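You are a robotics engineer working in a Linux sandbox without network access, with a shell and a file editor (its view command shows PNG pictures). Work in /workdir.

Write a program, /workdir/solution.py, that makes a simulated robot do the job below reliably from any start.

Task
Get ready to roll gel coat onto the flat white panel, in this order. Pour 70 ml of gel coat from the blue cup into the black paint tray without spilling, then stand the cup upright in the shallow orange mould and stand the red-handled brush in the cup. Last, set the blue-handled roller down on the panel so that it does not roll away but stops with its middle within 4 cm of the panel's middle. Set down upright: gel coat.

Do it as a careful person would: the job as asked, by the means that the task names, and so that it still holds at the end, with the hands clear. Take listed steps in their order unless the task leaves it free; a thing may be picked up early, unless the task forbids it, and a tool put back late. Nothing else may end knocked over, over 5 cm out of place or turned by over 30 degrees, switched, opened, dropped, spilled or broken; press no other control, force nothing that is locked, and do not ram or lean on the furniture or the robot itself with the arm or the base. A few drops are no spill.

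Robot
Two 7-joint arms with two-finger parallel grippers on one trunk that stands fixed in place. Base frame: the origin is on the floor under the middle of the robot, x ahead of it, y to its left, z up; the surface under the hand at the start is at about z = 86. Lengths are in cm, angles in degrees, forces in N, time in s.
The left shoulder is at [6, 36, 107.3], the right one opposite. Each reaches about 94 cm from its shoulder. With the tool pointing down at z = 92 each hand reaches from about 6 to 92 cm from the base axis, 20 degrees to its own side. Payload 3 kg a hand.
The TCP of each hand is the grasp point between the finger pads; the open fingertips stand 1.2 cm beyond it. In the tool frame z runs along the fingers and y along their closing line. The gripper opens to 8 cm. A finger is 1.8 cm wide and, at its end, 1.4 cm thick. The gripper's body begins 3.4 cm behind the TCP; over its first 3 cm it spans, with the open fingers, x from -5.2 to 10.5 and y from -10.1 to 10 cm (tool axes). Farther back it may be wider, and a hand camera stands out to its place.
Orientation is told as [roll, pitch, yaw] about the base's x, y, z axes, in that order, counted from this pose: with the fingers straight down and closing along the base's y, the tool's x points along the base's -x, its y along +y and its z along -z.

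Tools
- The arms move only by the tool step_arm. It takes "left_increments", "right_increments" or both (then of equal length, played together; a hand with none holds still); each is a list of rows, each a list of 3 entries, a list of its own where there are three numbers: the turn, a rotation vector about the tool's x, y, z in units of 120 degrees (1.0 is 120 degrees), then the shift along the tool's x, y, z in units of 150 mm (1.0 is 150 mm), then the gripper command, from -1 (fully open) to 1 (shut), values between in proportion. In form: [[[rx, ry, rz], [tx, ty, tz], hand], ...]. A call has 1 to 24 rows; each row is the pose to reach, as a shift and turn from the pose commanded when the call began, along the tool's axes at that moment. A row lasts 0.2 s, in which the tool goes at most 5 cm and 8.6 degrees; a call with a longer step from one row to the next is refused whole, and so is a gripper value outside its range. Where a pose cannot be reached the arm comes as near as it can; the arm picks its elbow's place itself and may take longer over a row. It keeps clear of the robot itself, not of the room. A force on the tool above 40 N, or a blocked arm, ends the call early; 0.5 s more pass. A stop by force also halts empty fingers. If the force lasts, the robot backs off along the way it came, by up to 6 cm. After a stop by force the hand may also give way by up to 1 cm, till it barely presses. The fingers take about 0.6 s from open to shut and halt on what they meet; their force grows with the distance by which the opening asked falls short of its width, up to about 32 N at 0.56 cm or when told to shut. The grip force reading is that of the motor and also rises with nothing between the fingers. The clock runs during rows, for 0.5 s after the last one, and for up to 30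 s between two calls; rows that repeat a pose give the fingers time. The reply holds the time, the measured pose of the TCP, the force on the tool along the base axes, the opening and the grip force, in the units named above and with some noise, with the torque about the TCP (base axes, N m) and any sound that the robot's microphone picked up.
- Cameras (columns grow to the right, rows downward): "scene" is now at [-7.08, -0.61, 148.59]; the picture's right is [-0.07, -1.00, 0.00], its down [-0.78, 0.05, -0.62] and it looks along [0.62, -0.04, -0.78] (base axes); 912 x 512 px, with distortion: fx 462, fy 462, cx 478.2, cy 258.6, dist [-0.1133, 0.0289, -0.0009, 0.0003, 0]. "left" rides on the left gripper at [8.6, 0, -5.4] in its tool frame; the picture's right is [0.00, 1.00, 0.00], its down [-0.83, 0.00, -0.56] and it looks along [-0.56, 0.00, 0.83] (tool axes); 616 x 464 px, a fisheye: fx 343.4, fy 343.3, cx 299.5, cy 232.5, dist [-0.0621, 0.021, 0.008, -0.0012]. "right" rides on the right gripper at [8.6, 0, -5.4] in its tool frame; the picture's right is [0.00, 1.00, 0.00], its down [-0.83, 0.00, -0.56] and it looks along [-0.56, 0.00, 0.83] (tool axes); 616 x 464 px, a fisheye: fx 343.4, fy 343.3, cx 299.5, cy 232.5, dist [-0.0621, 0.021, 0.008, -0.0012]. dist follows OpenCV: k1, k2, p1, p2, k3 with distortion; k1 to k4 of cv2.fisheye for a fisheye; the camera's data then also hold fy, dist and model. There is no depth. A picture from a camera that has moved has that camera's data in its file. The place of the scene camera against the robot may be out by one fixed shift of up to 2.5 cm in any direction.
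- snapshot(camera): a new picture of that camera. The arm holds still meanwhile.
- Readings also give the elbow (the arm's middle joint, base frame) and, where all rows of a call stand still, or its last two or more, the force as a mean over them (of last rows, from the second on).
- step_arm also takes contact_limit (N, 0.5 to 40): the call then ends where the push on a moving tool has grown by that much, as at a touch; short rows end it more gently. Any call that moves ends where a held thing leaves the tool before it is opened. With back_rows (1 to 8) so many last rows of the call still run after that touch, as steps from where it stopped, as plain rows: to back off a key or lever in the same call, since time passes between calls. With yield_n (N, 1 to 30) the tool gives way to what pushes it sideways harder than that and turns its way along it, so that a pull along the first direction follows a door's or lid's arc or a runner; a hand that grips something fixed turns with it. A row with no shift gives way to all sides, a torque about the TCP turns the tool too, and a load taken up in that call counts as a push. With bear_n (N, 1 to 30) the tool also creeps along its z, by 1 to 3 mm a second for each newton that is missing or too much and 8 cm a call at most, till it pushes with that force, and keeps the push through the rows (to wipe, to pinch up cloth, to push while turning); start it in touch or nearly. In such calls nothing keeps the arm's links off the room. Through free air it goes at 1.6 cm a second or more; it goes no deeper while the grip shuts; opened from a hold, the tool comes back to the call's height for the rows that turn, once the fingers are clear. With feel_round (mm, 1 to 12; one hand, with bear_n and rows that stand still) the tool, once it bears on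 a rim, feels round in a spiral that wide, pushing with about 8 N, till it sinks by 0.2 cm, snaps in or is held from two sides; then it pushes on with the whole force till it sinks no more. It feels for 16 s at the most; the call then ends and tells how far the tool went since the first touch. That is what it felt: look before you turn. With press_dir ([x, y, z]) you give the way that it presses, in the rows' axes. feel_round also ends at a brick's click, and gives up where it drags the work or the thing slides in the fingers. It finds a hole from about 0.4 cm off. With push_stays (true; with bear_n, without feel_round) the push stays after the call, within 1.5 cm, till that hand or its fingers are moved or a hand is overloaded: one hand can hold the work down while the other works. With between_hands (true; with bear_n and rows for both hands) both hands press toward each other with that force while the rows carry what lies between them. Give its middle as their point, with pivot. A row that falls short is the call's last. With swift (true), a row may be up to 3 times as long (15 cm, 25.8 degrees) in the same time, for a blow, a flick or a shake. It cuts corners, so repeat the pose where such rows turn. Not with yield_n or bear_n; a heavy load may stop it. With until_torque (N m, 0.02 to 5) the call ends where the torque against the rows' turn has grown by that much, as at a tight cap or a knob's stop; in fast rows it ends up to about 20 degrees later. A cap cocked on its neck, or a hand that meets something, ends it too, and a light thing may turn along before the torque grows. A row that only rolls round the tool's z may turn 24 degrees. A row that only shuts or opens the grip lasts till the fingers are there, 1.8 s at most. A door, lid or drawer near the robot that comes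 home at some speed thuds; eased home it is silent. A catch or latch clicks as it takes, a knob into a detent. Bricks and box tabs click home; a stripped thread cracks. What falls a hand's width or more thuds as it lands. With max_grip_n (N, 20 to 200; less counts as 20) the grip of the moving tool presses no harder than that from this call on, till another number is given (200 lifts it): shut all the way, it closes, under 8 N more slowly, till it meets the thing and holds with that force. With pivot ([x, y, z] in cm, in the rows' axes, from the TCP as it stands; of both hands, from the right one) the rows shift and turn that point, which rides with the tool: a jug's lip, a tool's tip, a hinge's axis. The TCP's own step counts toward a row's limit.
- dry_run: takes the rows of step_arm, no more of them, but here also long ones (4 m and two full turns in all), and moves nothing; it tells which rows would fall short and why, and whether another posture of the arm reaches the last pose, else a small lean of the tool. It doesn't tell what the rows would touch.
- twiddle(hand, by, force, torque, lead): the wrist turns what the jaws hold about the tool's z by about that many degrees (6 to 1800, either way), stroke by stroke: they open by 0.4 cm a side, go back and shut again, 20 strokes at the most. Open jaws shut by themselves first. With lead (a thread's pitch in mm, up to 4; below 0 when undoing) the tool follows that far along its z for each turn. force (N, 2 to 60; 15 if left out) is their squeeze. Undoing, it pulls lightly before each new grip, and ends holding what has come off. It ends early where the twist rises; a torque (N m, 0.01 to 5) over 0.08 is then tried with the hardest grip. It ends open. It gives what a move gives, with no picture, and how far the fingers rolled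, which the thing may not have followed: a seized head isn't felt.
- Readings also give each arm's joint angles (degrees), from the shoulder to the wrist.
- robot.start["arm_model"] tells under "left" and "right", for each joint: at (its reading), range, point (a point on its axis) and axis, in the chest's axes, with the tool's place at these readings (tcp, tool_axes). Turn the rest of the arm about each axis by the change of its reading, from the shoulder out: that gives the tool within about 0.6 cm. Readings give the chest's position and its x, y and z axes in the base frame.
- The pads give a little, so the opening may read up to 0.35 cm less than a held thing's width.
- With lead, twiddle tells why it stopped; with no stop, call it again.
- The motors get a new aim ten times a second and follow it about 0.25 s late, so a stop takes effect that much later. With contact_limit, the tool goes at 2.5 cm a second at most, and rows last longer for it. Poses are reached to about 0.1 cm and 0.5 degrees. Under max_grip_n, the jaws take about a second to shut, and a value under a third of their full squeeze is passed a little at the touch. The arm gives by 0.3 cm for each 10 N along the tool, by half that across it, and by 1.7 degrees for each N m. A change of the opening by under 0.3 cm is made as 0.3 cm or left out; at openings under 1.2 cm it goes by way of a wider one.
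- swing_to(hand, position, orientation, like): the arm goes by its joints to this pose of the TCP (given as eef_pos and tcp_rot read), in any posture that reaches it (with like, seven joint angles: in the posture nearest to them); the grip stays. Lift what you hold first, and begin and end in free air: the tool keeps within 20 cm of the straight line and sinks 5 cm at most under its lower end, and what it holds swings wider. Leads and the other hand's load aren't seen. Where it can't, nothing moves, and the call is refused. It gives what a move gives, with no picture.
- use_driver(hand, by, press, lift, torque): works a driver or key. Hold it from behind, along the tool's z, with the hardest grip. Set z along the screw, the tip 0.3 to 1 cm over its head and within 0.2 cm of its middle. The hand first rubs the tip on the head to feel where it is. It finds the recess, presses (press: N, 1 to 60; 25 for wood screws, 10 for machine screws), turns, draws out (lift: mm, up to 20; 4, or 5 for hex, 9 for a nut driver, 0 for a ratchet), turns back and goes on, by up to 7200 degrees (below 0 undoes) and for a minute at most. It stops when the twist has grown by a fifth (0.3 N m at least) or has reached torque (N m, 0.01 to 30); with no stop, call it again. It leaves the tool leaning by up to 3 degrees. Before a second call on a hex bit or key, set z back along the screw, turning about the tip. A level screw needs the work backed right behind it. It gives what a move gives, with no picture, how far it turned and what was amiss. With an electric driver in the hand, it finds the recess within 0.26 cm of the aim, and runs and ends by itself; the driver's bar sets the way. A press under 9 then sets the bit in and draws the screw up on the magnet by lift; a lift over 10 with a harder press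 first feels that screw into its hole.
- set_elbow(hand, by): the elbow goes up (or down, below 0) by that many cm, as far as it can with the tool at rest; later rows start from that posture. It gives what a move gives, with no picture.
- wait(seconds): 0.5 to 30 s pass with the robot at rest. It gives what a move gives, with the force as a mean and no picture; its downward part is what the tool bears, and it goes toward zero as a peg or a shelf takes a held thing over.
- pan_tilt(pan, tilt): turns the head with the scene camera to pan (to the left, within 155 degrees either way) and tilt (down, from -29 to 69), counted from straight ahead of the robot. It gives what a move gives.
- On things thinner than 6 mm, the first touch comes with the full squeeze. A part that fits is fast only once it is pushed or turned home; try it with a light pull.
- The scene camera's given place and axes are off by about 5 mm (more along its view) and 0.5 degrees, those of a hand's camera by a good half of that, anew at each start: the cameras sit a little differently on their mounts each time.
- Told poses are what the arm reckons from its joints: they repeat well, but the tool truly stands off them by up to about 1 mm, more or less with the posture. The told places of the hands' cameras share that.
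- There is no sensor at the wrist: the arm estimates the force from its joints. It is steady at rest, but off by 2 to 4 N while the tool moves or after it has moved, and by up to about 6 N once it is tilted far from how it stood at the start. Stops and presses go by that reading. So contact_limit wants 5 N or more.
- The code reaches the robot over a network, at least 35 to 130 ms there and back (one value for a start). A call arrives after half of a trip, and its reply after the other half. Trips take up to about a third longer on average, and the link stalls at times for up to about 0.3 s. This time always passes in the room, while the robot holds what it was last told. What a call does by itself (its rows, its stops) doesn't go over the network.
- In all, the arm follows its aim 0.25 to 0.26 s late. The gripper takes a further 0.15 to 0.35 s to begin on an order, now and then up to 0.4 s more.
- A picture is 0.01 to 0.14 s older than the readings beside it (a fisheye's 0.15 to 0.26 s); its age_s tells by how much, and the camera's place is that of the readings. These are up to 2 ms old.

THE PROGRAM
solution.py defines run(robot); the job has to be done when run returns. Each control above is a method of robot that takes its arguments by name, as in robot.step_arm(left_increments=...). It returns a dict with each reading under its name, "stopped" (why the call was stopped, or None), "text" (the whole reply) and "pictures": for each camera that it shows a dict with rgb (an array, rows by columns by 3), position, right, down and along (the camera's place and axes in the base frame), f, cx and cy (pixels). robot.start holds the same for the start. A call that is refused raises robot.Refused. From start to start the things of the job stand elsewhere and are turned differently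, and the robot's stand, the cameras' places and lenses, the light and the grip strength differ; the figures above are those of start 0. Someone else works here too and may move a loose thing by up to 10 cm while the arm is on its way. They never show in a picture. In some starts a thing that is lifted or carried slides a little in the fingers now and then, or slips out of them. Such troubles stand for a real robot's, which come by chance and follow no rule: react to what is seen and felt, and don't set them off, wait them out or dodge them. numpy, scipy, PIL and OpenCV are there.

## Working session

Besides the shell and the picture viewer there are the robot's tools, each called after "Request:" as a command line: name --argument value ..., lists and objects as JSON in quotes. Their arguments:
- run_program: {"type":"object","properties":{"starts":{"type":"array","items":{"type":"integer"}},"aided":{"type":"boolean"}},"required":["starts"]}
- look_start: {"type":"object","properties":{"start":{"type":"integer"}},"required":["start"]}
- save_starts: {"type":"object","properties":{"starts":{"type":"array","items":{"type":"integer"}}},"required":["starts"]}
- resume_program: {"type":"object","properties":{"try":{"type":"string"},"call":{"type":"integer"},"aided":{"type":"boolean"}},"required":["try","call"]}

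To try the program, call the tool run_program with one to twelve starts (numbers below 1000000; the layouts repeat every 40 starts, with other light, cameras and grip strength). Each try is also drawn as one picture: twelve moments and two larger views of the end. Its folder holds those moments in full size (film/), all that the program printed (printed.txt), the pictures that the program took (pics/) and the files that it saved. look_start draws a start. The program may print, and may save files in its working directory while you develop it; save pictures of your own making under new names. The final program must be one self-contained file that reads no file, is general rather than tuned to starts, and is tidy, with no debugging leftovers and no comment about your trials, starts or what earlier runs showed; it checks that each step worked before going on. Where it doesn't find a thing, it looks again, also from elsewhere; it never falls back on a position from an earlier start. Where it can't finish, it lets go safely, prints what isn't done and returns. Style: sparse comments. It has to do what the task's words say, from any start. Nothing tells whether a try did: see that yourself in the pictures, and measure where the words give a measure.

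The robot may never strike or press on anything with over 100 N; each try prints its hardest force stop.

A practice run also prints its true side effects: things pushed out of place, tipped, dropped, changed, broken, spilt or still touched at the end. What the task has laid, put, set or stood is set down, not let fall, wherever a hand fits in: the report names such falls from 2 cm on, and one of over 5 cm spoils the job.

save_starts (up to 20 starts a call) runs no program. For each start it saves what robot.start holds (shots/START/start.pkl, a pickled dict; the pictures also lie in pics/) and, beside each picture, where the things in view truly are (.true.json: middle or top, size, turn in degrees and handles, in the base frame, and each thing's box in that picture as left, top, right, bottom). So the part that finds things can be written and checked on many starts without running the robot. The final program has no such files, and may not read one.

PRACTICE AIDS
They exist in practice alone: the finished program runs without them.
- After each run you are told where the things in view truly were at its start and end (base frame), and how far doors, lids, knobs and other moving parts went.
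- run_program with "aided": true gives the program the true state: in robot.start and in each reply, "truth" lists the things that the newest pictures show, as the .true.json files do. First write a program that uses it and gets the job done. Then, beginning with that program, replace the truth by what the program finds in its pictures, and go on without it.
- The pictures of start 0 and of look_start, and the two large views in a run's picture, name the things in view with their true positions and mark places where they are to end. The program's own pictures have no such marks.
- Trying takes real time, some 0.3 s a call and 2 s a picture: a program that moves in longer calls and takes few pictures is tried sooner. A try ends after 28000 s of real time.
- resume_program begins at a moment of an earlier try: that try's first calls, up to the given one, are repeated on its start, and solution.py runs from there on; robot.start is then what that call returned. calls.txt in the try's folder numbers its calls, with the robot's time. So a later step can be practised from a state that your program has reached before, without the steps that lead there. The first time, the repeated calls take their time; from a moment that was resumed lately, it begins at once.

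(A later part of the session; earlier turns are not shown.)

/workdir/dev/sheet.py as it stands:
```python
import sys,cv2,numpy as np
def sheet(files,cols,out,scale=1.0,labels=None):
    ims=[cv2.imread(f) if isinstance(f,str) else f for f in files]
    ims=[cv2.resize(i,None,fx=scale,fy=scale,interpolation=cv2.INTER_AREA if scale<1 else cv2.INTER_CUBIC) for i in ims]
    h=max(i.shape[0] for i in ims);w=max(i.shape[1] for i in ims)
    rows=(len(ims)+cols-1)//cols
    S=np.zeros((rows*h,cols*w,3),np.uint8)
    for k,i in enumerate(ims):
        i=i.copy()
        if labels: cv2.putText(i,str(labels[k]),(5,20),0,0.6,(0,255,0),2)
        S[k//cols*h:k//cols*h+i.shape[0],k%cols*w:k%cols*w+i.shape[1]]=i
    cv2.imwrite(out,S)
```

```bash
cd /workdir; cat parts/p3_cam.py parts/p4_find.py; cat dev/build.sh dev/tail.py
```

```text
def blur(image, sigma):
    return cv2.GaussianBlur(image, (0, 0), sigma)


def ramp(x, zero, one):
    return np.clip((x - zero) / (one - zero), 0, 1)


class Picture:
    def __init__(self, data):
        self.rgb = np.asarray(data['rgb'], np.float32)
        self.p = np.array(data['position'], float)
        u, _, vt = np.linalg.svd(np.array([data['right'], data['down'], data['along']], float).T)
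        self.R = u @ vt
        self.f = np.array([data['f'], data.get('fy', data['f'])], float)
        self.c = np.array([data['cx'], data['cy']], float)
        self.k = np.array(data['dist'], float)
        self.fisheye = data['model'] == 'fisheye'
        self.clear = np.ones(self.rgb.shape[:2], np.float32)
        if self.fisheye:
            v, u = np.indices(self.clear.shape)
            self.clear[(v > 448 - 0.00062 * (u - 300) ** 2) | (np.hypot(u - self.c[0], v - self.c[1]) > 335)] = 0
        logs = np.log(blur(self.rgb, 0.6) + 5)
        chroma = logs[..., [0, 2]] - logs[..., 1:2]
        a, b = np.moveaxis(chroma - np.median(chroma[(abs(chroma) < 0.3).all(-1) & (self.clear > 0)], axis=0), -1, 0)
        light = logs.mean(-1)
        self.maps = {'light': light, 'dark': -2 * np.exp(np.minimum(light - np.percentile(light, 70), 0)),
                     'white': (logs.min(-1) - np.hypot(a, b)) / 0.5,
                     'blue': ramp(b - a, 0.15, 0.6), 'cool': 1.5 * ramp(b - a, -1.1, -0.05) + ramp(b - a, 0.15, 0.6) / 2,
                     'red': ramp(a + np.minimum(b, 0) * 1.2, 0.04, 0.22),
                     'brown': ramp(np.minimum(-b, 3 * a), 0.06, 0.2), 'orange': ramp(np.minimum(-b, 1.6 * a), 0.35, 0.6)}

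    def remounted(self, mount):
        other = copy.copy(self)
        other.p, other.R = self.p + self.R @ mount[:3], self.R @ Rot.from_rotvec(mount[3:], degrees=True).as_matrix()
        return other

    def project(self, points):
        q, k = (points - self.p) @ self.R, self.k
        if self.fisheye:
            r = np.hypot(q[..., 0], q[..., 1]) + 1e-9
            t = np.minimum(np.arctan2(r, q[..., 2]), 1.5)
            uv = q[..., :2] * (t * np.polyval(np.r_[k[::-1], 1], t * t) / r)[..., None]
        else:
            x, y = np.moveaxis(np.clip(q[..., :2] / np.maximum(q[..., 2:], 1e-3), -1.6, 1.6), -1, 0)
            r2 = x * x + y * y
            g = 1 + r2 * (k[0] + r2 * (k[1] + r2 * k[4]))
            uv = np.stack([x * g + 2 * k[2] * x * y + k[3] * (r2 + 2 * x * x),
                           y * g + 2 * k[3] * x * y + k[2] * (r2 + 2 * y * y)], -1)
        return uv * self.f + self.c

    def on_plane(self, uv, z):
        K = np.array([[self.f[0], 0, self.c[0]], [0, self.f[1], self.c[1]], [0, 0, 1]])
        undistort = cv2.fisheye.undistortPoints if self.fisheye else cv2.undistortPoints
        n = undistort(np.asarray(uv, float).reshape(-1, 1, 2), K, self.k).reshape(-1, 2)
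        d = np.c_[n, np.ones(len(n))] @ self.R.T
        return self.p + d * ((z - self.p[2]) / d[:, 2:])

    def without(self, points, margin):
        """The picture with the part that these points span left out of account."""
        other, hull = copy.copy(self), cv2.convexHull(self.project(points).round().astype(np.int32))
        other.clear = cv2.polylines(cv2.fillConvexPoly(self.clear.copy(), hull, 0), [hull], True, 0, 2 * margin)
        return other

    def sample(self, name, points, res=0.0):
        """A map's values at an array of points, smoothed to that spacing, and which of them are in view."""
        uv = self.project(points).astype(np.float32)
        pixels = res * self.f[0] / np.linalg.norm(points.mean((0, 1)) - self.p)
        source = blur(self.maps[name], 0.4 * pixels) if pixels > 1.5 else self.maps[name]
        return (cv2.remap(source, uv, None, cv2.INTER_LINEAR, borderMode=cv2.BORDER_REPLICATE),
                cv2.remap(self.clear, uv, None, cv2.INTER_NEAREST))

    def plan(self, name, centre, half, res, level, yaw=0.0):
        """A map less its local mean, as seen from above on the level plane through centre, and what is in view."""
        u, v = np.meshgrid(*(np.arange(-round(h / res), round(h / res) + 1) * res for h in np.broadcast_to(half, 2)))
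        image, seen = self.sample(name, centre + u[..., None] * heading(yaw) + v[..., None] * heading(yaw + 90), res)
        return (image - blur(image * seen, level / res) / (blur(seen, level / res) + 1e-4)) * seen, seen


def robust_fit(residual, x, scale, rounds=6):
    """Gauss-Newton with Cauchy weights; residual(x) gives the measured misfits and the priors' misfits."""
    for _ in range(rounds):
        misfit, prior = residual(x)
        r = np.r_[misfit, prior]
        J = np.stack([(np.concatenate(residual(x + 1e-4 * d)) - r) / 1e-4 for d in np.eye(len(x))], 1)
        w = np.r_[1 / (1 + (misfit / scale) ** 2), np.ones(len(prior))]
        x = x - np.linalg.solve(J.T @ (J * w[:, None]) + 1e-9 * np.eye(len(x)), J.T @ (w * r))
    return x


def bench_matches(a, b, centre, half=30.0, res=0.1, size=16, reach=18):
    """Pixels of two pictures that show the same grain of the bench top."""
    (A, seen_a), (B, seen_b) = (picture.plan('light', centre, half, res, 0.6) for picture in (a, b))
    A, B, m = blur(A, 1.2), blur(B, 1.2), size + reach
    seen = cv2.erode(seen_a * seen_b, np.ones((2 * size + 9,) * 2, np.uint8))
    pairs = []
    for i, j in itertools.product(range(m, len(A) - m, 15), repeat=2):
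        if seen[i, j]:
            s = cv2.matchTemplate(B[i - m:i + m + 1, j - m:j + m + 1], A[i - size:i + size + 1, j - size:j + size + 1],
                                  cv2.TM_CCOEFF_NORMED)
            v, u = np.unravel_index(s.argmax(), s.shape)
            if s[v, u] > 0.75 and 0 < min(u, v) and max(u, v) < 2 * reach:
                top = s[v - 1:v + 2, u - 1:u + 2]
                slope = np.array([top[1, 2] - top[1, 0], top[2, 1] - top[0, 1]]) / 2
                cross = (top[0, 0] + top[2, 2] - top[0, 2] - top[2, 0]) / 4
                bend = np.array([[top[1] @ [1, -2, 1], cross], [cross, top[:, 1] @ [1, -2, 1]]])
                if np.linalg.eigvalsh(bend).max() < -0.015:
                    pairs.append([[j, i], np.array([j + u, i + v]) - reach - np.linalg.solve(bend, slope)])
    spots = centre + np.pad(np.reshape(pairs, (-1, 2, 2)) * res - half, ((0, 0), (0, 0), (0, 1)))
    return a.project(spots[:, 0]), b.project(spots[:, 1])


def camera_mount(pictures, centre):
    """The shift and turn of a hand's camera that make the bench top agree in its pictures, or None."""
    links = [(a, b, *bench_matches(a, b, centre)) for a, b in itertools.combinations(pictures, 2)]
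    links = [link for link in links if len(link[2]) > 8]

    def residual(mount):
        return np.concatenate([(a.remounted(mount).on_plane(u, BENCH) - b.remounted(mount).on_plane(v, BENCH))[:, :2].ravel()
                               for a, b, u, v in links]), 0.2 * mount

    if len(links) < 2:
        return None
    mount = np.zeros(6)
    for scale in (0.5, 0.15, 0.04):
        mount = robust_fit(residual, mount, scale)
    return mount if (abs(residual(mount)[0]) < 0.08).sum() > 80 and abs(mount).max() < 1.5 else None


def mirrored(*stations):
    """An outline from its half widths along the thing's x."""
    side = np.array(stations, float)
    return np.r_[side * [1, -1], side[::-1]]


def oblong(length, width):
    return mirrored((-length, width), (length, width))


BRUSH_HANDLE = mirrored((-11.1, 0.1), (-10.8, 0.8), (-10, 1.3), (-8.5, 1.5), (-7, 1.45), (-5, 1.2), (-3.5, 1.07),
                        (-2.8, 1.12), (-2, 1.3), (-1, 1.72), (0, 2.08), (0.8, 2.27), (1.47, 2.37))
ROLLER_HANDLE = mirrored((-5.7, 0.6), (-5.2, 1.15), (5.2, 1.15), (5.7, 0.6))
TRAY_RIM = mirrored((-16.7, 11.7), (-16.1, 13.1), (-14.7, 13.7), (14.7, 13.7), (16.1, 13.1), (16.7, 11.7))
CUP_RIM = 3.62 * heading(np.arange(0, 360, 10.0))[:, :2]
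# An outline at a height in one of a picture's maps; foot scales it where the sides show too, radius rounds its edge.
Look = namedtuple('Look', 'kind height outline foot radius', defaults=(0, 0))
LOOKS = {'cup': [Look('blue', 9.9, CUP_RIM, foot=0.77)],
         'cup in mould': [Look('cool', 9.9, CUP_RIM, foot=0.77)],
         'tray': [Look('dark', 6.4, TRAY_RIM, foot=0.89)],
         'mould': [Look('brown', 2.6, oblong(13.8, 10.8)), Look('orange', 2.6, oblong(11.3, 8.3))],
         'panel': [Look('white', 1.2, oblong(7.5, 10))],
         'brush': [Look('red', 0.9, BRUSH_HANDLE, radius=0.8), Look('dark', 0.9, mirrored((5.4, 2.5), (11.0, 2.55)), radius=0.7)],
         'roller': [Look('blue', 1.2, ROLLER_HANDLE, radius=1.15)]}
PERIOD = {'cup': 1, 'cup in mould': 1, 'brush': 360, 'tray': 180, 'mould': 180, 'panel': 180, 'roller': 180}


def placed(outline, pose, height):
    return pose[:3] + np.c_[outline, np.full(len(outline), height)] @ turn(UP, pose[3]).T


def spaced(ring, count):
    ring = np.r_[ring, ring[:1]]
    run = np.r_[0, np.linalg.norm(np.diff(ring, axis=0), axis=1).cumsum()]
    return np.stack([np.interp(np.arange(count) * run[-1] / count, run, column) for column in ring.T], 1)


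def stencil(outline, yaw, res, band):
    """Weights that are positive just inside an outline and negative just outside."""
    n = int((np.linalg.norm(outline, axis=1).max() + 2 * band) / res)
    mask = np.zeros((2 * n + 1, 2 * n + 1), np.uint8)
    corners = (outline @ turn(UP, yaw)[:2, :2].T / res + n) * 16
    cv2.fillPoly(mask, [corners.round().astype(np.int32)], 255, cv2.LINE_AA, 4)
    weights = mask - blur(mask.astype(np.float32), band / res)
    return (weights - weights.mean()) / weights.clip(0).sum()


def candidates(picture, name, centre, half, count, yaw):
    """Poses (x, y, foot, yaw) round the centre at which the picture is most like the thing."""
    res, band, step = (0.4, 1.1, 10.0) if name not in ('tray', 'mould', 'panel') else (0.6, 1.2, 5.0)
    yaws, scores = np.arange(0, PERIOD[name], step), 0
    if yaw is not None and PERIOD[name] > 1:
        yaws = yaw + np.arange(-40, 41, step)
    for rank, look in enumerate(LOOKS[name]):
        stencils = [stencil(look.outline * [1, 1 + look.radius / 5], yaw, res, band) for yaw in yaws]
        extent = (np.round(np.divide(half, res)) + len(stencils[0]) // 2) * res
        image = picture.plan(look.kind, centre + look.height * UP, extent, res, 3.0)[0].clip(-0.4, 0.4)
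        scores = scores + np.array([cv2.matchTemplate(image, s, cv2.TM_CCORR) for s in stencils]) / (1 + 2 * rank)
    dy, dx = res * (np.indices(scores.shape[1:]).T - np.array(scores.shape[1:]) // 2).T
    poses = []
    for _ in range(count):
        k, v, u = np.unravel_index(scores.argmax(), scores.shape)
        poses.append(np.r_[centre + [dx[v, u], dy[v, u], 0], yaws[k]])
        scores[(abs(wrap(yaws - yaws[k], PERIOD[name])) < 45)[:, None, None] & (np.hypot(dx - dx[v, u], dy - dy[v, u]) < 6)] = -9
    return poses


def silhouette(picture, look, pose, count=100):
    """Evenly spaced points on an outline as this camera sees it, with their outward normals."""
    ring = placed(look.outline, pose, look.height)
    if look.foot:
        low = picture.p + (placed(look.foot * look.outline, pose, 0) - picture.p) * (1 - look.height / (picture.p[2] - pose[2]))
        both = np.r_[ring, low]
        ring = both[cv2.convexHull(both[:, :2].astype(np.float32), returnPoints=False)[:, 0]]
    points = spaced(ring, count)
    normals, rays = unit(np.cross(np.roll(points, -1, 0) - np.roll(points, 1, 0), UP)), points - picture.p
    slant = (normals * rays).sum(1, keepdims=True) / rays[:, 2:]
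    return points + look.radius * (np.hypot(1, slant) - 1) * normals, normals


def fit_outline(picture, name, pose):
    """The pose moved onto the picture's edges, and the share of the outline that they bear out."""
    pose = pose.copy()
    grain = max(0.1, 1.2 * np.linalg.norm(pose[:3] - picture.p) / picture.f[0])
    for reach in (1.0, 0.8, 0.5, 0.4, 0.3):
        reach = reach * (1 if name in ('brush', 'roller') else 1.8) + grain
        offsets = np.arange(-reach - 3 * grain, reach + 3 * grain, grain / 4)
        rows, misfit, weight, visible = [], [], [], []
        for rank, look in enumerate(LOOKS[name]):
            points, normals = silhouette(picture, look, pose, 100 // (1 + 2 * rank))
            values, seen = picture.sample(look.kind, points[:, None] + offsets[:, None] * normals[:, None])
            step = -12 * gaussian_filter1d(gaussian_filter1d(values, 0.7, axis=0, mode='wrap'), 4, order=1)[:, 12:-12]
            rows += [np.c_[normals[:, :2], np.radians(np.cross(points - pose[:3], normals)[:, 2]) * (PERIOD[name] > 1)]]
            misfit += [offsets[12:-12][step.argmax(1)]]
            weight += [ramp(step.max(1), 0.1, 0.35) * seen.min(1)]
            visible += [seen.min(1)]
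        J, misfit, weight, visible = map(np.concatenate, (rows, misfit, weight, visible))
        x = np.zeros(3)
        for _ in range(4):
            w = weight / (1 + ((misfit - J @ x) / (reach / 2.5)) ** 2)
            x = np.linalg.solve(J.T @ (J * w[:, None]) + np.diag([0.5, 0.5, 0.005]), J.T @ (w * misfit))
        pose[[0, 1, 3]] += x
    return (weight * (abs(misfit - J @ x) < 0.2 + 1.5 * grain)).sum() / max(visible.sum(), 0.6 * len(visible)), pose


def search(picture, name, centre, half, count, yaw=None):
    """Likely poses of a thing, turned about as yaw says if that is given, with their support and best first."""
    fits = [fit_outline(picture, name, pose) for pose in candidates(picture, name, centre, half, count, yaw)]
    return sorted(fits, key=lambda fit: -fit[0])


def ribs(picture, pose):
    """How ribbed the tray is on the side of its +x."""
    image, seen = picture.plan('light', pose[:3] + 8.5 * heading(pose[3]) + 3.5 * UP, (4, 7), 0.1, 0.5, pose[3])
    return np.median(abs(np.diff(blur(image, 1), axis=1))[seen[:, 1:] > 0]) if seen.mean() > 0.3 else np.nan


def wire(picture, pose):
    """How clearly a thin rod runs on from the roller's handle on the side of its +x."""
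    image, seen = picture.plan('light', pose[:3] + 8.8 * heading(pose[3]) + 1.2 * UP, (2.4, 1.2), 0.05, 0.25, pose[3])
    return np.median(image, axis=1)[14:-14].std() if seen.mean() > 0.7 else np.nan


def brush_in_cup(picture, cup):
    """Whether red rises out of the cup while the cup itself still stands."""
    across = unit(np.cross(UP, cup[:3] - picture.p))
    spots = cup[:3] + np.arange(-7, 7, 0.2)[:, None] * across + np.arange(3, 19, 0.2)[:, None, None] * UP
    red, seen = picture.sample('red', spots[45:])
    blue, _ = picture.sample('blue', spots[:30, 20:-20])
    return (red * seen).mean() > 0.07 and blue.mean() > 0.15
#!/bin/bash
cd /workdir
cat parts/{p0_geo,p1_chain,p3_cam,p4_find,p5_cup,p6_arm,p7_cell,p8_job}.py > solution.py
if [ "$1" != clean ]; then cat dev/tail.py >> solution.py; fi
python -m py_compile solution.py && wc -l solution.py


# ---------------- dev only ----------------
import pickle as _pk, traceback as _tb, inspect as _insp, time as _time
np.set_printoptions(suppress=True, linewidth=220, precision=2)
_LOGF = None
_NAMES = {'gel coat cup': 'cup', 'paint tray': 'tray', 'hatch mould': 'mould', 'laminating brush': 'brush', 'resin roller': 'roller', 'fibreglass panel': 'panel'}
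_TRUTH = {}
_CLOCK = [0, 0]


def LOG(*a):
    global _LOGF
    if _LOGF is None:
        _LOGF = open('log.txt', 'w')
    print(f'[{_CLOCK[0]:6.1f} #{_CLOCK[1]}]', *a, file=_LOGF, flush=True)


def _where():
    names = [f.function for f in _insp.stack(0)[2:]]
    return [n for n in names if n not in ('_wrapped', 'call', '<module>', 'run', '_run0', 'work', '<listcomp>', '<genexpr>', '<lambda>', '_run_code', '_run_module_as_main')]


def _tpose(name):
    t = _TRUTH.get('cup' if name == 'cup in mould' else name)
    return t and {k: t.get(k) for k in ('centre', 'yaw', 'tilt')}


class _Proxy:
    def __init__(s, robot):
        s._r, s.start, s.Refused, s._n, s._state = robot, robot.start, robot.Refused, 0, robot.start
        s._truth(robot.start)

    def _truth(s, r):
        for t in r.get('truth', []) or []:
            if t['name'] in _NAMES:
                _TRUTH[_NAMES[t['name']]] = t

    def __getattr__(s, name):
        def call(**kw):
            w = _where()
            try:
                r = getattr(s._r, name)(**kw)
            except s.Refused as e:
                LOG('REFUSED', name, w[:4], e)
                raise
            _CLOCK[1] += 1
            s._truth(r)
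            if name == 'snapshot':
                s._n += 1
                tag = '-'.join([x for x in w if x not in ('look', 'head_picture', 'snapshot')][:2][::-1])
                d = dict(r)
                d['state'] = {k: v for k, v in s._state.items() if k not in ('pictures', 'truth')}
                _pk.dump(d, open(f'{s._n:02d}_{tag}.pkl', 'wb'))
                LOG('snap', s._n, kw['camera'], tag)
            elif name == 'dry_run':
                bad = [k for k in r if 'fall short' in k]
                if bad:
                    LOG('dry_run short', w[:4], r['text'][:400].replace('\n', ' | '))
            else:
                s._state = r
                _CLOCK[0] = float(r['clock'])
                side = 'left' if 'left_increments' in kw or kw.get('hand') == 'left' else 'right' if 'right_increments' in kw or kw.get('hand') == 'right' else None
                if side:
                    n = len(kw.get(side + '_increments', []))
                    LOG('  ', name, side[0], n, '<'.join(w[:4]), np.array(r[side + '_eef_pos']), np.array(r[side + '_joint angles']).round().astype(int), 'F', np.array(r[side + '_contact_force']), 'w', r[side + '_gripper_width'], r['stopped'] or '', *[f'{k}={v}' for k, v in r.items() if 'sound' in k or 'heard' in k])
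            return r
        return call


def _trace(owner, name, show):
    fn = getattr(owner, name) if not isinstance(owner, dict) else owner[name]

    def _wrapped(*a, **k):
        t0 = _time.process_time()
        try:
            out = fn(*a, **k)
        except Exception as e:
            LOG('!!', name, type(e).__name__, e)
            raise
        try:
            LOG(name, *show(out, *a, **k), f'({_time.process_time() - t0:.1f}s)')
        except Exception as e:
            LOG(name, 'log failed', repr(e))
        return out
    _wrapped.__name__ = name
    if isinstance(owner, dict):
        owner[name] = _wrapped
    else:
        setattr(owner, name, _wrapped)


_G = globals()
_trace(_G, 'camera_mount', lambda o, *a: [o])
_trace(_G, 'search', lambda o, p, name, *a: [name, [(round(float(s), 2), *np.round(q[[0, 1, 3]], 1).tolist()) for s, q in o[:3]]])
_trace(_G, 'held_brush', lambda o, p, m, ax: [None] if o is None else [o[0] - m, 'pitch', between(o[1], ax), 'mid', o[0], 'dir', o[1][:, 0], _tpose('brush')])
_trace(_G, 'brush_in_cup', lambda o, *a: [o])
_trace(Cell, 'spot', lambda o, s, p, name, *a: [name, o, _tpose(name)])
_trace(Cell, 'follow', lambda o, s, name, *a, **k: [name, o, s.things[name], _tpose(name)])
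_trace(Cell, 'survey', lambda o, s, *a: [s.things])
_trace(Cell, 'note_cartons', lambda o, s, *a: [len(s.clutter), [c[:2] for c in s.clutter[:2]]])
_trace(Job, 'gauge', lambda o, s, arm, *a: ['ml %.1f' % o.amount, 'sure', o.sure, o.support, 'axis', o.axis, 'tilt %.1f' % np.degrees(np.arccos(o.axis[2])), 'guess %.1f' % np.degrees(np.arccos(min(1, o.guess[2]))), 'slid', o.slid, 'rim', o.rim, _tpose('cup')])
_trace(Job, 'read_level', lambda o, *a: [o])
_trace(Arm, 'go', lambda o, s, paths, costs, *a, **k: [s.side, 'k', o, 'cost %.2f' % costs[o], 'best %.2f' % np.min(costs), 'n', int(np.isfinite(costs).sum()), '/', len(costs), 'tool', tool_angles(s.R)])
for _n in ('pour', 'stand_cup', 'stand_brush', 'lay_roller', 'put_back', 'pick'):
    _trace(Job, _n, lambda o, *a: ['=====', o])
if hasattr(Job, 'tip'):
    _trace(Job, 'tip', lambda o, s, arm, spot, az, *a: ['TIP', a, o])
_run0 = run


def run(robot):
    try:
        _run0(_Proxy(robot))
    except Exception:
        LOG(_tb.format_exc())
        raise
```

```bash
cd /workdir; cat dev/mc.py; cat dev/ed.py; cat dev/brief.sh dev/gs.sh dev/sum.sh
```

```text
import sys,os; os.environ['OMP_NUM_THREADS']='1'; os.environ['OPENBLAS_NUM_THREADS']='1'
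exec(open('/workdir/dev/data.py').read())
import inspect,io,contextlib
OFF={0:(0,0),1:(-10,5),2:(0,0),3:(0,-5),4:(-5,-5),5:(0,0),6:(-5,-5),7:(10,0),8:(-10,5),9:(-10,0),10:(0,-5),11:(0,0),12:(-5,5),13:(-5,5),14:(10,5),15:(-5,-5),16:(5,5),17:(0,-5),18:(10,5),19:(-5,-5)}
def fixed(s):
    B={'fan':(102.5,-8.1,-105,13.4,11,126),'jug':(83.3,53,100,8.6,6,100.5),'mc1':(84.5,39,0,3.7,3.7,96),'mc2':(86.5,29,0,3.7,3.7,96),
       'flap':(66,-74,-30,13,11,100),'carton':(70,-92,0,18,16,104),'degas':(85,80,0,14,16,112),'pump':(101,28,0,6,6,116),'wall':(130,0,0,18,150,200)}
    return {k:(x+OFF[s][0],y+OFF[s][1],*r) for k,(x,y,*r) in B.items()}
def box(n,pose):
    l,w,h,a=BULK[n]; return (*(pose[:2]+a*heading(pose[3])[:2]),pose[3],l,w,pose[2]+h)
def foot(n,pose):
    x,y,yaw,l,w,_=box(n,pose); return placed(grid(np.linspace(-l,l,9),np.linspace(-w,w,7)),np.array([x,y,86.,yaw]),0.5)
def layout(s,seed):
    if seed>=100: return disturbed(s,seed)
    T=tr(json.load(open(f'/workdir/shots/{s}/pics/000_scene.true.json'))['things'])
    W={n:np.r_[T[n]['centre'][:2],86.,T[n]['yaw']] for n in ('cup','tray','mould','brush','roller','panel')}
    W['roller'][:3]-=7*heading(W['roller'][3])
    rng=np.random.default_rng(seed*100+s)
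    for n in list(W)*(seed>0):
        for _ in range(40):
            d,a={'cup':(8,0),'tray':(3,12),'mould':(4,12),'brush':(7,180),'roller':(7,180),'panel':(3,20)}[n]
            new=W[n]+np.r_[rng.uniform(-d,d,2),0,rng.uniform(-a,a)+(n in('tray','panel','mould'))*90*rng.integers(4)]
            if n=='roller': new[:3]+=7*(heading(W[n][3])-heading(new[3]))
            pts=foot(n,new)
            if gap(pts,[box(k,v) for k,v in W.items() if k!=n]+list(fixed(s).values())).min()>(2.5 if n=='cup' else 1) and pts[:,0].min()>25.5+OFF[s][0] and (n!='panel' or new[0]<79+OFF[s][0]) and (n!='mould' or new[0]<67+OFF[s][0]): W[n]=new; break
    return W
def disturbed(s,seed):
    W=layout(s,0); rng=np.random.default_rng(seed*100+s)
    for n in ('cup','brush','roller'):
        for _ in range(40):
            new=W[n]+np.r_[rng.uniform(4,10)*heading(rng.uniform(0,360)),rng.uniform(-20,20)]; pts=foot(n,new)
            if gap(pts,[box(k,v) for k,v in W.items() if k!=n]+list(fixed(s).values())).min()>(2.5 if n=='cup' else 1.5) and pts[:,0].mean()>27+OFF[s][0]: W[n]=new; break
    return W
class Fake:
    class Refused(Exception): pass
    def __init__(s,k,W):
        s.start=pickle.load(open(f'/workdir/shots/{k}/start.pkl','rb')); s.W=W; s.fix=fixed(k); s.C={a:Chain(s.start,a) for a in('left','right')}
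        s.q={a:s.C[a].q0.copy()[None] for a in s.C}; s.w={'left':8.,'right':8.}; s.t=0; s.near={}; s.held={}; s.log=[]
    def pose(s,a): p,R,*_=s.C[a].forward(s.q[a]); return p[0],R[0]
    def state(s,stopped=None):
        r={'stopped':stopped,'clock':s.t}
        for a in s.C:
            p,R=s.pose(a); r.update({a+'_eef_pos':p,a+'_tcp_rot':Rot.from_matrix(R@AT_ZERO).as_euler('xyz',degrees=True),a+'_joint angles':s.q[a][0],a+'_gripper_width':s.w[a]})
        return r
    def ik(s,a,q,p,R):
        C=s.C[a]
        for k in range(6):
            t,Rn,pts,ax=C.forward(q); e=np.r_[(p-t[0])/100,Rot.from_matrix(R@Rn[0].T).as_rotvec()*0.5]
            if np.linalg.norm(e)<3e-4: break
            J=np.c_[np.cross(ax[0],t[0]-pts[0])/100,ax[0]*0.5].T; free=np.ones(7)
            for _ in range(2):
                Jf=J*free; d=np.degrees(Jf.T@np.linalg.solve(Jf@Jf.T+1e-5*np.eye(6),e)); hit=(q[0]+d>C.hi)|(q[0]+d<C.lo)
                if not hit.any(): break
                free[hit]=0
            q=np.clip(q+d/max(1,abs(d).max()/12),C.lo,C.hi)
        return q,np.linalg.norm(e)*100
    def rowsof(s,kw):
        a='left' if 'left_increments' in kw else 'right'; return a,kw[a+'_increments']
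    def dry_run(s,**kw):
        a,rows=s.rowsof(kw); p,R=s.pose(a); q=s.q[a]; last=np.zeros(6)
        if len(rows)>24: raise s.Refused('rows')
        for i,(rv,t,g) in enumerate(rows):
            x=np.r_[np.array(rv)*120,np.array(t)*15]; n=int(max(np.linalg.norm((x-last)[:3])/9,np.linalg.norm((x-last)[3:])/5))+1
            for y in np.linspace(last,x,n+1)[1:]: q,e=s.ik(a,q,p+R@y[3:],R@Rot.from_rotvec(y[:3],degrees=True).as_matrix())
            last=x
            t_,R_,*_=s.C[a].forward(q)
            if np.linalg.norm((t_[0]+BODY@R_[0].T-s.C[a].shoulder*[1,-1,1])[:,:2],axis=1).min()<14.8: e=9
            if e>0.3: s.log.append(f'dry short {i}/{len(rows)} {q[0].round()} {s.where()}'); return {'would fall short':1}
        return {}
    def where(s):
        f=sys._getframe(); out=[]
        while f:
            if f.f_code.co_name in('view','park','pick','over_tray','read_level','tip','stand_cup','stand_brush','lay_roller','pour','put_back','go','release','lower','shift') or f.f_code.co_name.startswith('re_'): out.append(f.f_code.co_name)
            f=f.f_back
        return '<'.join(out)
    def step_arm(s,**kw):
        a,rows=s.rowsof(kw); p,R=s.pose(a); lp,lR=p,R; arm=s.job.arms[a=='right']; wh=s.where()
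        if len(rows)>24: raise s.Refused('rows')
        for rv,t,g in rows:
            P,RR=p+R@np.array(t)*15,R@Rot.from_rotvec(np.array(rv)*120,degrees=True).as_matrix()
            if np.linalg.norm(P-lp)>5 or between(lR,RR)>8.6: raise s.Refused('row too long %.1f %.1f'%(np.linalg.norm(P-lp),between(lR,RR)))
            lp,lR=P,RR; s.q[a],e=s.ik(a,s.q[a],P,RR); s.t+=0.2
            if e>0.5: s.log.append(f'short {e:.1f} {s.q[a][0].round()} {wh}')
            s.check(a,arm,wh)
        s.t+=1; want=4*(1-g)
        if want==0 and a not in s.held:
            n=min(('cup','brush','roller'),key=lambda n:np.linalg.norm((s.W[n][:3]-lp)[:2])); pose=s.W[n]
            s.held[a]=n,(pose[:3]-lp)@lR,lR.T@turn(UP,pose[3]); s.w[a]=7.1 if n=='cup' else 2.3
        elif want>0:
            s.w[a]=want; s.held.pop(a,None)
        return s.state()
    def check(s,a,arm,wh):
        t,R,pts,_=s.C[a].forward(s.q[a]); t,R,pts=t[0],R[0],pts[0]
        held=s.held.get(a,[None])[0]
        if held:
            _,o,A=s.held[a]; s.W[held]=np.r_[t+R@o,bearing(R@A[:,0])]; s.up=getattr(s,'up',{}); s.up[held]=abs((R@A)[2,0])>0.7
        boxes=dict(s.fix); boxes['bench']=(75,0,0,50,150,86)
        for n,pose in s.W.items():
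            if n!=held: boxes[n]=(*s.W['cup'][:2],0,4,4,109) if n=='brush' and getattr(s,'up',{}).get(n) else box(n,pose)
        links=np.concatenate([np.linspace(pts[3],pts[5],5),[t-18*R[:,2]]])
        groups={'body':(t+BODY@R.T,0),'link':(links,7),'tips':(t+finger_points(s.w[a])@R.T,0)}
        if held and 'go' in wh and arm.load: groups['load']=(t+(arm.load.point+(grid((-5.7,6),(-1,1),(-1,)).tolist()+grid((19,),(-6,6),(-1,)).tolist() if held=='roller' else HULLS[held][0])@arm.load.axes.T)@R.T,0)
        for g,(P,r) in groups.items():
            for n,b in boxes.items():
                if g=='tips' and (n in('bench','panel') or n in wh or 'go' not in wh and n in('cup','brush','roller')) or g=='body' and n=='cup' and 'stand_brush' not in wh and 'go' not in wh: continue
                if n=='brush' and 'release<stand_brush' in wh: continue
                d=gap(P,[b]).min()-r
                if d<0.3 and d<s.near.get((g,n),(9,))[0]: s.near[g,n]=(round(float(d),1),wh)
    def swing_to(s,hand,position,orientation,like): s.q[hand]=np.array([like]); s.t+=2; return s.state()
    def wait(s,seconds): s.t+=seconds; return s.state()
    def pan_tilt(s,**k): return s.state()
class Sim(Job):
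    amount=134.
    def truth(s,n): return s.robot.W['cup' if n=='cup in mould' else n]*[1,1,0,1]+[0,0,s.foot(n,s.robot.W['cup' if n=='cup in mould' else n]),0]
    def survey(s,p): s.things={n:s.truth(n) for n in s.robot.W}
    def head_picture(s): return None
    def guesses(s,n):
        yield from [s.things.pop(n)[:3]]*2
        s.robot.log.insert(0,'GUESS '+n)
        yield from [s.truth(n)[:3]]*2
    def cup_from_head(s): return None
    def spot(s,p,n,place): return s.truth(n)
    def follow(s,n,*a,**k): return True
    def note_cartons(s,*a):
        x,y,yaw,l,w,top=s.robot.fix['flap']; s.clutter=[(x,y,yaw,l+1,w+1,102)]
    def gauge(s,arm,*a): return SimpleNamespace(amount=s.amount,sure=True,slid=False,support=110)
    def lay(s,*a):
        if 'shift' in s.robot.where(): s.robot.near['shift',a[0].load.name]=a[0].side
        return Job.lay(s,*a)
    def tip(s,*a):
        if a[0].side=='right': s.robot.near['pour']='right'
        s.amount=74 if s.amount>100 else 64; return Job.tip(s,*a)
Arm.snapshot=lambda s,rest=0:None; Arm.look=lambda s:None
Arm.lower=lambda s,p,R,slack=1:s.move(p,R,2)
camera_mount=lambda *a:np.zeros(6)
_cal=Arm.calibrate
def cal(s,place):
    with suppress(AttributeError): _cal(s,place)
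    return [None]*3
Arm.calibrate=cal
held_brush=lambda *a:None; brush_in_cup=lambda *a:True; Picture=lambda *a:None
_pb=Job.put_back
def one(a):
    k,seed=a; W=layout(k,seed); W0={n:v.copy() for n,v in W.items()}; r=Fake(k,W); r.start=dict(r.start); j=Sim(r); r.job=j; j.state=r.state(); fails=[]
    if os.environ.get('CUP'): j.stand_brush=lambda:None; j.lay_roller=lambda:None
    for n in ('pour','stand_cup','stand_brush','lay_roller'):
        def wrapd(fn=getattr(j,n),n=n):
            try: fn()
            except (Trouble,r.Refused) as e:
                import traceback; tb=traceback.extract_tb(e.__traceback__); fails.append(f'{n}: {e} @'+'>'.join(f.name for f in tb[1:]))
                if len(fails)>1: raise Lost('x')
                raise
        setattr(j,n,wrapd)
    out=io.StringIO()
    with contextlib.redirect_stdout(out): j.work()
    ok='All done' in out.getvalue()
    txt=f'{k:2d}/{seed} {"ok  " if ok else "FAIL"} t={r.t:.0f} {fails[:2] or ""} {r.near or ""} {r.log[:2] if fails else len(r.log) or ""}'
    if fails: txt+='\n      '+' '.join('%s(%.0f,%.0f,%.0f)'%(n[:2],*v[[0,1]],wrap(v[3])) for n,v in W0.items())
    return ok,txt,bool(fails or r.near)
if __name__=='__main__':
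    import multiprocessing as mp
    jobs=eval(sys.argv[1]); n=0
    with mp.Pool(2) as P:
        for ok,txt,odd in P.imap(one,jobs):
            n+=ok
            if odd or len(jobs)<8: print(txt,flush=True)
    print(n,'of',len(jobs))
def sub(f,*pairs):
    f='/workdir/parts/'+f if '/' not in f else f
    s=open(f).read()
    for a,b in zip(pairs[::2],pairs[1::2]):
        if isinstance(a,tuple): a=s[s.index(a[0]):s.index(a[1],s.index(a[0]))]
        assert s.count(a)==1,(f,a,s.count(a)); s=s.replace(a,b)
    open(f,'w').write(s)
#!/bin/bash
cd /workdir; dev/sum.sh $(cd runs; ls -d $1*) | grep -vE "camera_mount|=====|REFUSED swing|step_arm" | tr -s ' ' | sed -E 's/read_level/RL/; s/tip TIP \([^)]*\)/T/; s/, False//; s/stopped in row.*/slip/' | awk '/^###/{printf "\n%s ",$2; next} {sub(/^\[[^]]*\]/,""); printf "%s;",$0}'; echo
#!/bin/bash
for d in /workdir/runs/$1*; do echo -n "${d##*/} "; grep -E "gauge ml|tip TIP" $d/log.txt | awk '/TIP/{printf "| "; next}{for(i=1;i<=NF;i++) {if($i=="ml") {a=$(i+1); s=$(i+4)}; if($i=="tilt") t=$(i+1)}; if(t<20) printf "%s:%s ",a,s; else printf "(%s) ",a}'; echo; done
#!/bin/bash
for d in "$@"; do echo "### $d"; grep -E '!! (pour|stand_cup|stand_brush|lay_roller|put_back|park)|REFUSED|read_level \(|TIP|camera_mount|(pour|stand_cup|stand_brush|lay_roller) =====|left the tool' /workdir/runs/$d/log.txt | sed -E 's/np.float64\(([-0-9]+\.[0-9])[0-9]*\)/\1/g; s/np.(False|True)_/\1/g; s/\([0-9.]+s\)$//; s/(\.[0-9]{2})[0-9]+/\1/g' | cut -c1-170; done
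```

```bash
cd /workdir; ls runs | tail -12; ls runs/022_start22 | head -80; grep -nE "note_cartons|spot roller|follow roller|go (left|right)" runs/022_start22/log.txt | tail -14 | cut -c1-220
```

```text
020_start49
020_start9
021_start20
021_start21
021_start22
021_start23
021_start24
022_start20
022_start22
022_start24
023_start24
024_start24
01_.pkl
02_calibrate-view.pkl
03_calibrate-view.pkl
04_calibrate-view.pkl
05_locate-view.pkl
06_locate-view.pkl
07_locate-view.pkl
08_take_cup-pick.pkl
09_take_cup-pick.pkl
10_take_cup-pick.pkl
11_take_cup-gauge.pkl
12_pour-over_tray.pkl
13_read_level-gauge.pkl
14_read_level-gauge.pkl
15_tip-gauge.pkl
16_read_level-gauge.pkl
17_read_level-gauge.pkl
18_read_level-gauge.pkl
19_tip-gauge.pkl
20_read_level-gauge.pkl
21_read_level-gauge.pkl
22_read_level-gauge.pkl
23_tip-gauge.pkl
24_read_level-gauge.pkl
25_read_level-gauge.pkl
26_read_level-gauge.pkl
27_stand_cup-gauge.pkl
28_stand_cup.pkl
29_stand_cup.pkl
30_stand_cup.pkl
31_locate-view.pkl
32_locate-view.pkl
33_stand_brush-cup_from_head.pkl
34_calibrate-view.pkl
35_calibrate-view.pkl
36_calibrate-view.pkl
37_pick_handle-pick.pkl
38_pick_handle-pick.pkl
39_stand_brush.pkl
40_stand_brush-cup_from_head.pkl
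41_stand_brush.pkl
42_stand_brush-cup_from_head.pkl
43_stand_brush.pkl
44_stand_brush.pkl
45_locate-view.pkl
46_lay_roller-view.pkl
47_locate-view.pkl
48_pick_handle-pick.pkl
49_pick_handle-pick.pkl
50_lay_roller.pkl
51_locate-view.pkl
calls.txt
film
film.png
log.txt
pics
printed.txt
solution.py
209:[ 328.8 #188] go right k 10 cost 1.16 best 1.16 n 7 / 19 tool [-103.8  -65.1   -0.4] (0.1s)
228:[ 358.4 #206] go right k 0 cost 0.00 best 0.00 n 1 / 1 tool [150.3  -0.3   0.1] (0.0s)
234:[ 365.6 #210] go right k 53 cost 0.69 best 0.69 n 128 / 133 tool [-127.5   26.8    0. ] (0.0s)
237:[ 366.7 #212] spot roller [ 50.96 -54.29  86.   269.42] {'centre': [51.5, -61.5, 87.2], 'yaw': -90.0, 'tilt': 0} (0.1s)
239:[ 370.9 #214] go right k 86 cost 1.41 best 1.41 n 126 / 133 tool [158.   10.1   0. ] (0.0s)
241:[ 372.0 #216] note_cartons 50 [(np.float64(52.96091983968285), np.float64(-68.29299174361418)), (np.float64(54.96091983968285), np.float64(-68.29299174361418))] (0.0s)
244:[ 378.5 #219] go right k 53 cost 0.69 best 0.69 n 108 / 133 tool [-93.2  27.    0. ] (0.0s)
252:[ 394.4 #226] go right k 18 cost 5.00 best 5.00 n 48 / 48 tool [89.6 15.1  0.1] (0.1s)
255:[ 395.5 #228] follow roller True [ 51.02 -54.38  86.   269.54] {'centre': [51.5, -61.5, 87.2], 'yaw': -90.0, 'tilt': 0} (0.1s)
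259:[ 398.5 #231] follow roller True [ 51.04 -54.26  86.   269.33] {'centre': [51.5, -61.5, 87.2], 'yaw': -90.0, 'tilt': 0} (0.1s)
267:[ 415.0 #238] go right k 2 cost 1.10 best 1.10 n 8 / 8 tool [-125.1   14.6    0. ] (0.1s)
276:[ 435.2 #247] go right k 53 cost 0.84 best 0.84 n 120 / 133 tool [-99.4  26.9   0.1] (0.0s)
279:[ 436.3 #249] spot roller [ 61.88 -30.21  87.2   54.91] {'centre': [65.6, -24.0, 88.4], 'yaw': 55.0, 'tilt': 0} (0.1s)
289:[ 450.0 #256] go right k 0 cost 0.00 best 0.00 n 1 / 1 tool [150.4  -0.    0.4] (0.1s)
```

View /workdir/shots/22/pics/000_scene.png

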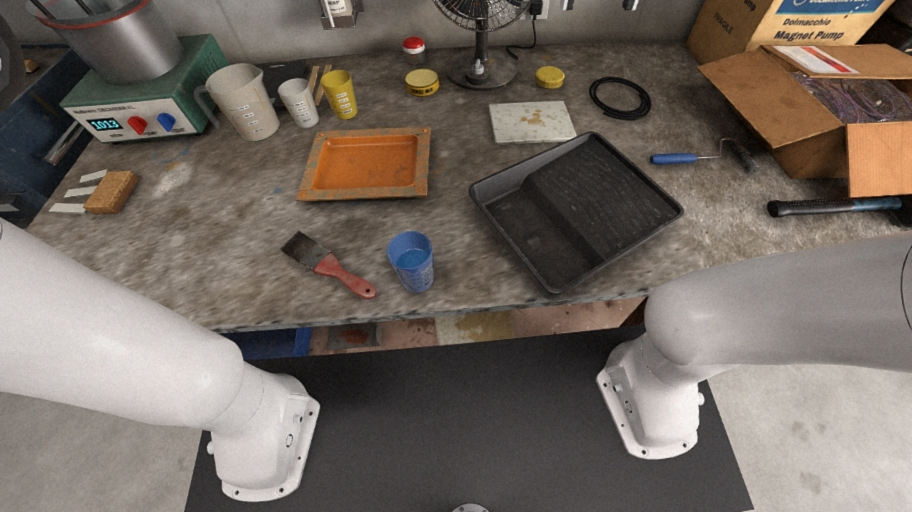

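```bash
cd /workdir; cat dev/show3.py; cat dev/data.py; python dev/show3.py 2 0.9 022_start22:45,46,48,49
```

```text
import sys,pickle,cv2,glob; sys.path.insert(0,'/workdir/dev')
from sheet import *
def f_of(D,n): return sorted(glob.glob(f'/workdir/runs/{D}/{int(n):02d}_*.pkl'))[0]
def pic(D,n): return list(pickle.load(open(f_of(D,n),'rb'))['pictures'].values())[0]['rgb'][:,:,::-1]
if __name__=='__main__':
    cols,scale=int(sys.argv[1]),float(sys.argv[2]); ims=[];labs=[]
    for a in sys.argv[3:]:
        D,ns=a.split(':')
        for n in ns.split(','): ims.append(pic(D,n)); labs.append(D[4:]+' '+f_of(D,n).split('/')[-1][:-4])
    sheet(ims,cols,'/workdir/dev/a.png',scale,labs)
import glob,pickle,json,re,os
from types import SimpleNamespace
exec(''.join(open(f'/workdir/parts/{n}.py').read() for n in ('p0_geo','p1_chain','p3_cam','p4_find','p5_cup','p6_arm','p7_cell','p8_job')))
np.set_printoptions(suppress=True,linewidth=200,precision=2)
def LOG(*a): pass
NAMES={'gel coat cup':'cup','paint tray':'tray','hatch mould':'mould','laminating brush':'brush','resin roller':'roller','fibreglass panel':'panel'}
def tr(lst):
    T={NAMES[t['name']]:t for t in lst if t['name'] in NAMES}
    for t in lst:
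        if t['name']=='mould' and 'mould' not in T: T['mould']=dict(centre=t['top'],yaw=t['yaw'],foot_top_z=[86,88.6],tilt=0)
    if 'cup' in T and T['cup']['foot_top_z'][0]>86.3: T['cup in mould']=T['cup']
    return T
def loadp(f):
    r=pickle.load(open(f,'rb')); k,d=list(r['pictures'].items())[0]
    p=Picture(d); p.truth=tr(r.get('truth',[])); p.state=r.get('state'); p.side=k; p.file=f; return p
def get(D,tag,k=-1):
    fs=sorted(f for f in glob.glob(f'{D}/*{tag}.pkl') if re.fullmatch(r'(\d+_)?'+tag+'.pkl',os.path.basename(f)))
    return loadp(fs[k]) if fs else None
def shot(s,cam='scene'):
    r=pickle.load(open(f'/workdir/shots/{s}/start.pkl','rb')); p=Picture(r['pictures'][cam])
    p.truth=tr(json.load(open(f'/workdir/shots/{s}/pics/000_{cam}.true.json'))['things']); p.side=cam; p.file=f'shot{s}'; p.state=r; return p
def tcp(p):
    s=p.state; return np.array(s[p.side+'_eef_pos']),Rot.from_euler('xyz',s[p.side+'_tcp_rot'],degrees=True).as_matrix()@np.diag([-1.,1,-1])
RUNS=sorted(glob.glob('/workdir/runs/01[01]_start*'))
def mask(p):
    if p.side!='scene' and p.state:
        P,R=tcp(p); w=p.state[p.side+'_gripper_width']/2
        for s in (-1,1): p=p.without(P+(grid((-1,1),(w,w+1.5),(1.2,-0.8)).tolist()+grid((-1.3,1.3),(w+0.5,w+3.6),(-3.4,)).tolist())*np.array([1,s,1])@R.T,10)
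    return p
_get=get
def get(D,tag,k=-1):
    p=_get(D,tag,k); return p and mask(p)
def logmount(D,side='left'):
    ms=[]
    L=open(f'{D}/log.txt').read().split('\n')
    for i,l in enumerate(L):
        if 'camera_mount [' in l and side in L[i-1]: ms.append(np.array(l.split('camera_mount [')[1].split(']')[0].split(),float))
    return ms[-1] if ms else np.zeros(6)
def num(D,n,m=True):
    D=D if D[0]=='/' else '/workdir/runs/'+D
    p=loadp(sorted(glob.glob(f'{D}/{int(n):02d}_*.pkl'))[0])
    if p.side!='scene': p=p.remounted(logmount(D,p.side))
    return mask(p) if m else p
def cupguess(p):
    P,R=tcp(p); R0=tool(0,35); ax=R@R0.T@UP
    return P+R@R0.T@np.array([0.17,0,1.7]),ax
```

View /workdir/dev/a.png

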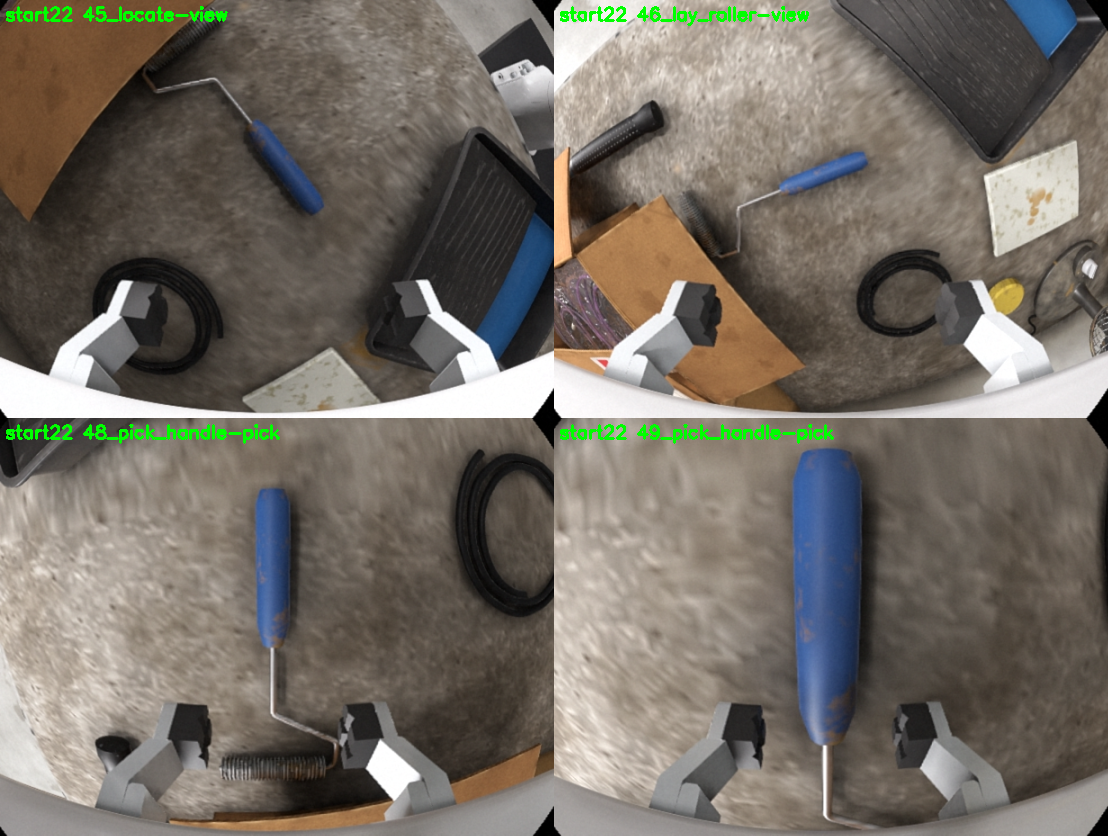

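```bash
cd /workdir; for d in runs/01[5-9]* runs/02*; do r=$(grep -E "note_cartons" $d/log.txt 2>/dev/null | head -1 | sed -E 's/np.float64\(([-0-9]+)[.0-9]*\)/\1/g' | cut -d']' -f2-); s=$(grep -E "spot roller" $d/log.txt 2>/dev/null| head -1 | cut -d'{' -f1 | cut -d']' -f2); [ -n "$r" ] && echo "${d##*/} $s] $r"; done
```

```text
015_start10  spot roller [ 37.19 -61.35  86.    78.3 ]  note_cartons 50 [(49, -77), (41, -81)] (0.0s)
015_start11  spot roller [ 34.83 -52.91  86.    42.55]  note_cartons 36 [(48, -70), (54, -64)] (0.0s)
015_start12  spot roller [ 63.15 -34.13  86.   266.98]  note_cartons 21 [(79, -26), (57, -16)] (0.0s)
015_start13  spot roller [ 47.21 -35.2   86.   184.87]  note_cartons 16 [(55, -25), (55, -23)] (0.0s)
015_start16  spot roller [ 51.19 -45.31  86.    82.72]  note_cartons 50 [(59, -55), (61, -55)] (0.0s)
015_start6  spot roller [ 26.89 -46.3   86.   341.67]  note_cartons 8 [(20, -62), (42, -38)] (0.0s)
015_start8  spot roller [ 29.98 -37.49  86.   336.18]  note_cartons 9 [(45, -55), (45, -57)] (0.0s)
015_start9  spot roller [ 40.03 -50.84  86.    21.05]  note_cartons 50 [(46, -64), (48, -64)] (0.0s)
017_start44  spot roller [ 50.85 -54.39  86.   193.35]  note_cartons 50 [(50, -70), (48, -70)] (0.0s)
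017_start50  spot roller [ 37.09 -61.4   86.    78.77]  note_cartons 50 [(53, -71), (55, -69)] (0.0s)
020_start17  spot roller [ 38.6  -51.59  86.   312.97]  note_cartons 24 [(54, -35), (54, -69)] (0.0s)
020_start19  spot roller [ 38.41 -58.8   86.    81.18]  note_cartons 50 [(48, -70), (50, -70)] (0.0s)
020_start49  spot roller [ 39.91 -50.77  86.    21.01]  note_cartons 50 [(45, -64), (41, -34)] (0.0s)
020_start9  spot roller [ 40.04 -50.84  86.    21.06]  note_cartons 50 [(46, -64), (48, -64)] (0.0s)
022_start20  spot roller [ 51.93 -39.57  86.   334.55]  note_cartons 22 [(65, -59), (63, -61)] (0.0s)
022_start22  spot roller [ 50.96 -54.29  86.   269.42]  note_cartons 50 [(52, -68), (54, -68)] (0.0s)
022_start24  spot roller [ 52.47 -47.66  86.   189.15]  note_cartons 50 [(52, -59), (50, -59)] (0.0s)
```

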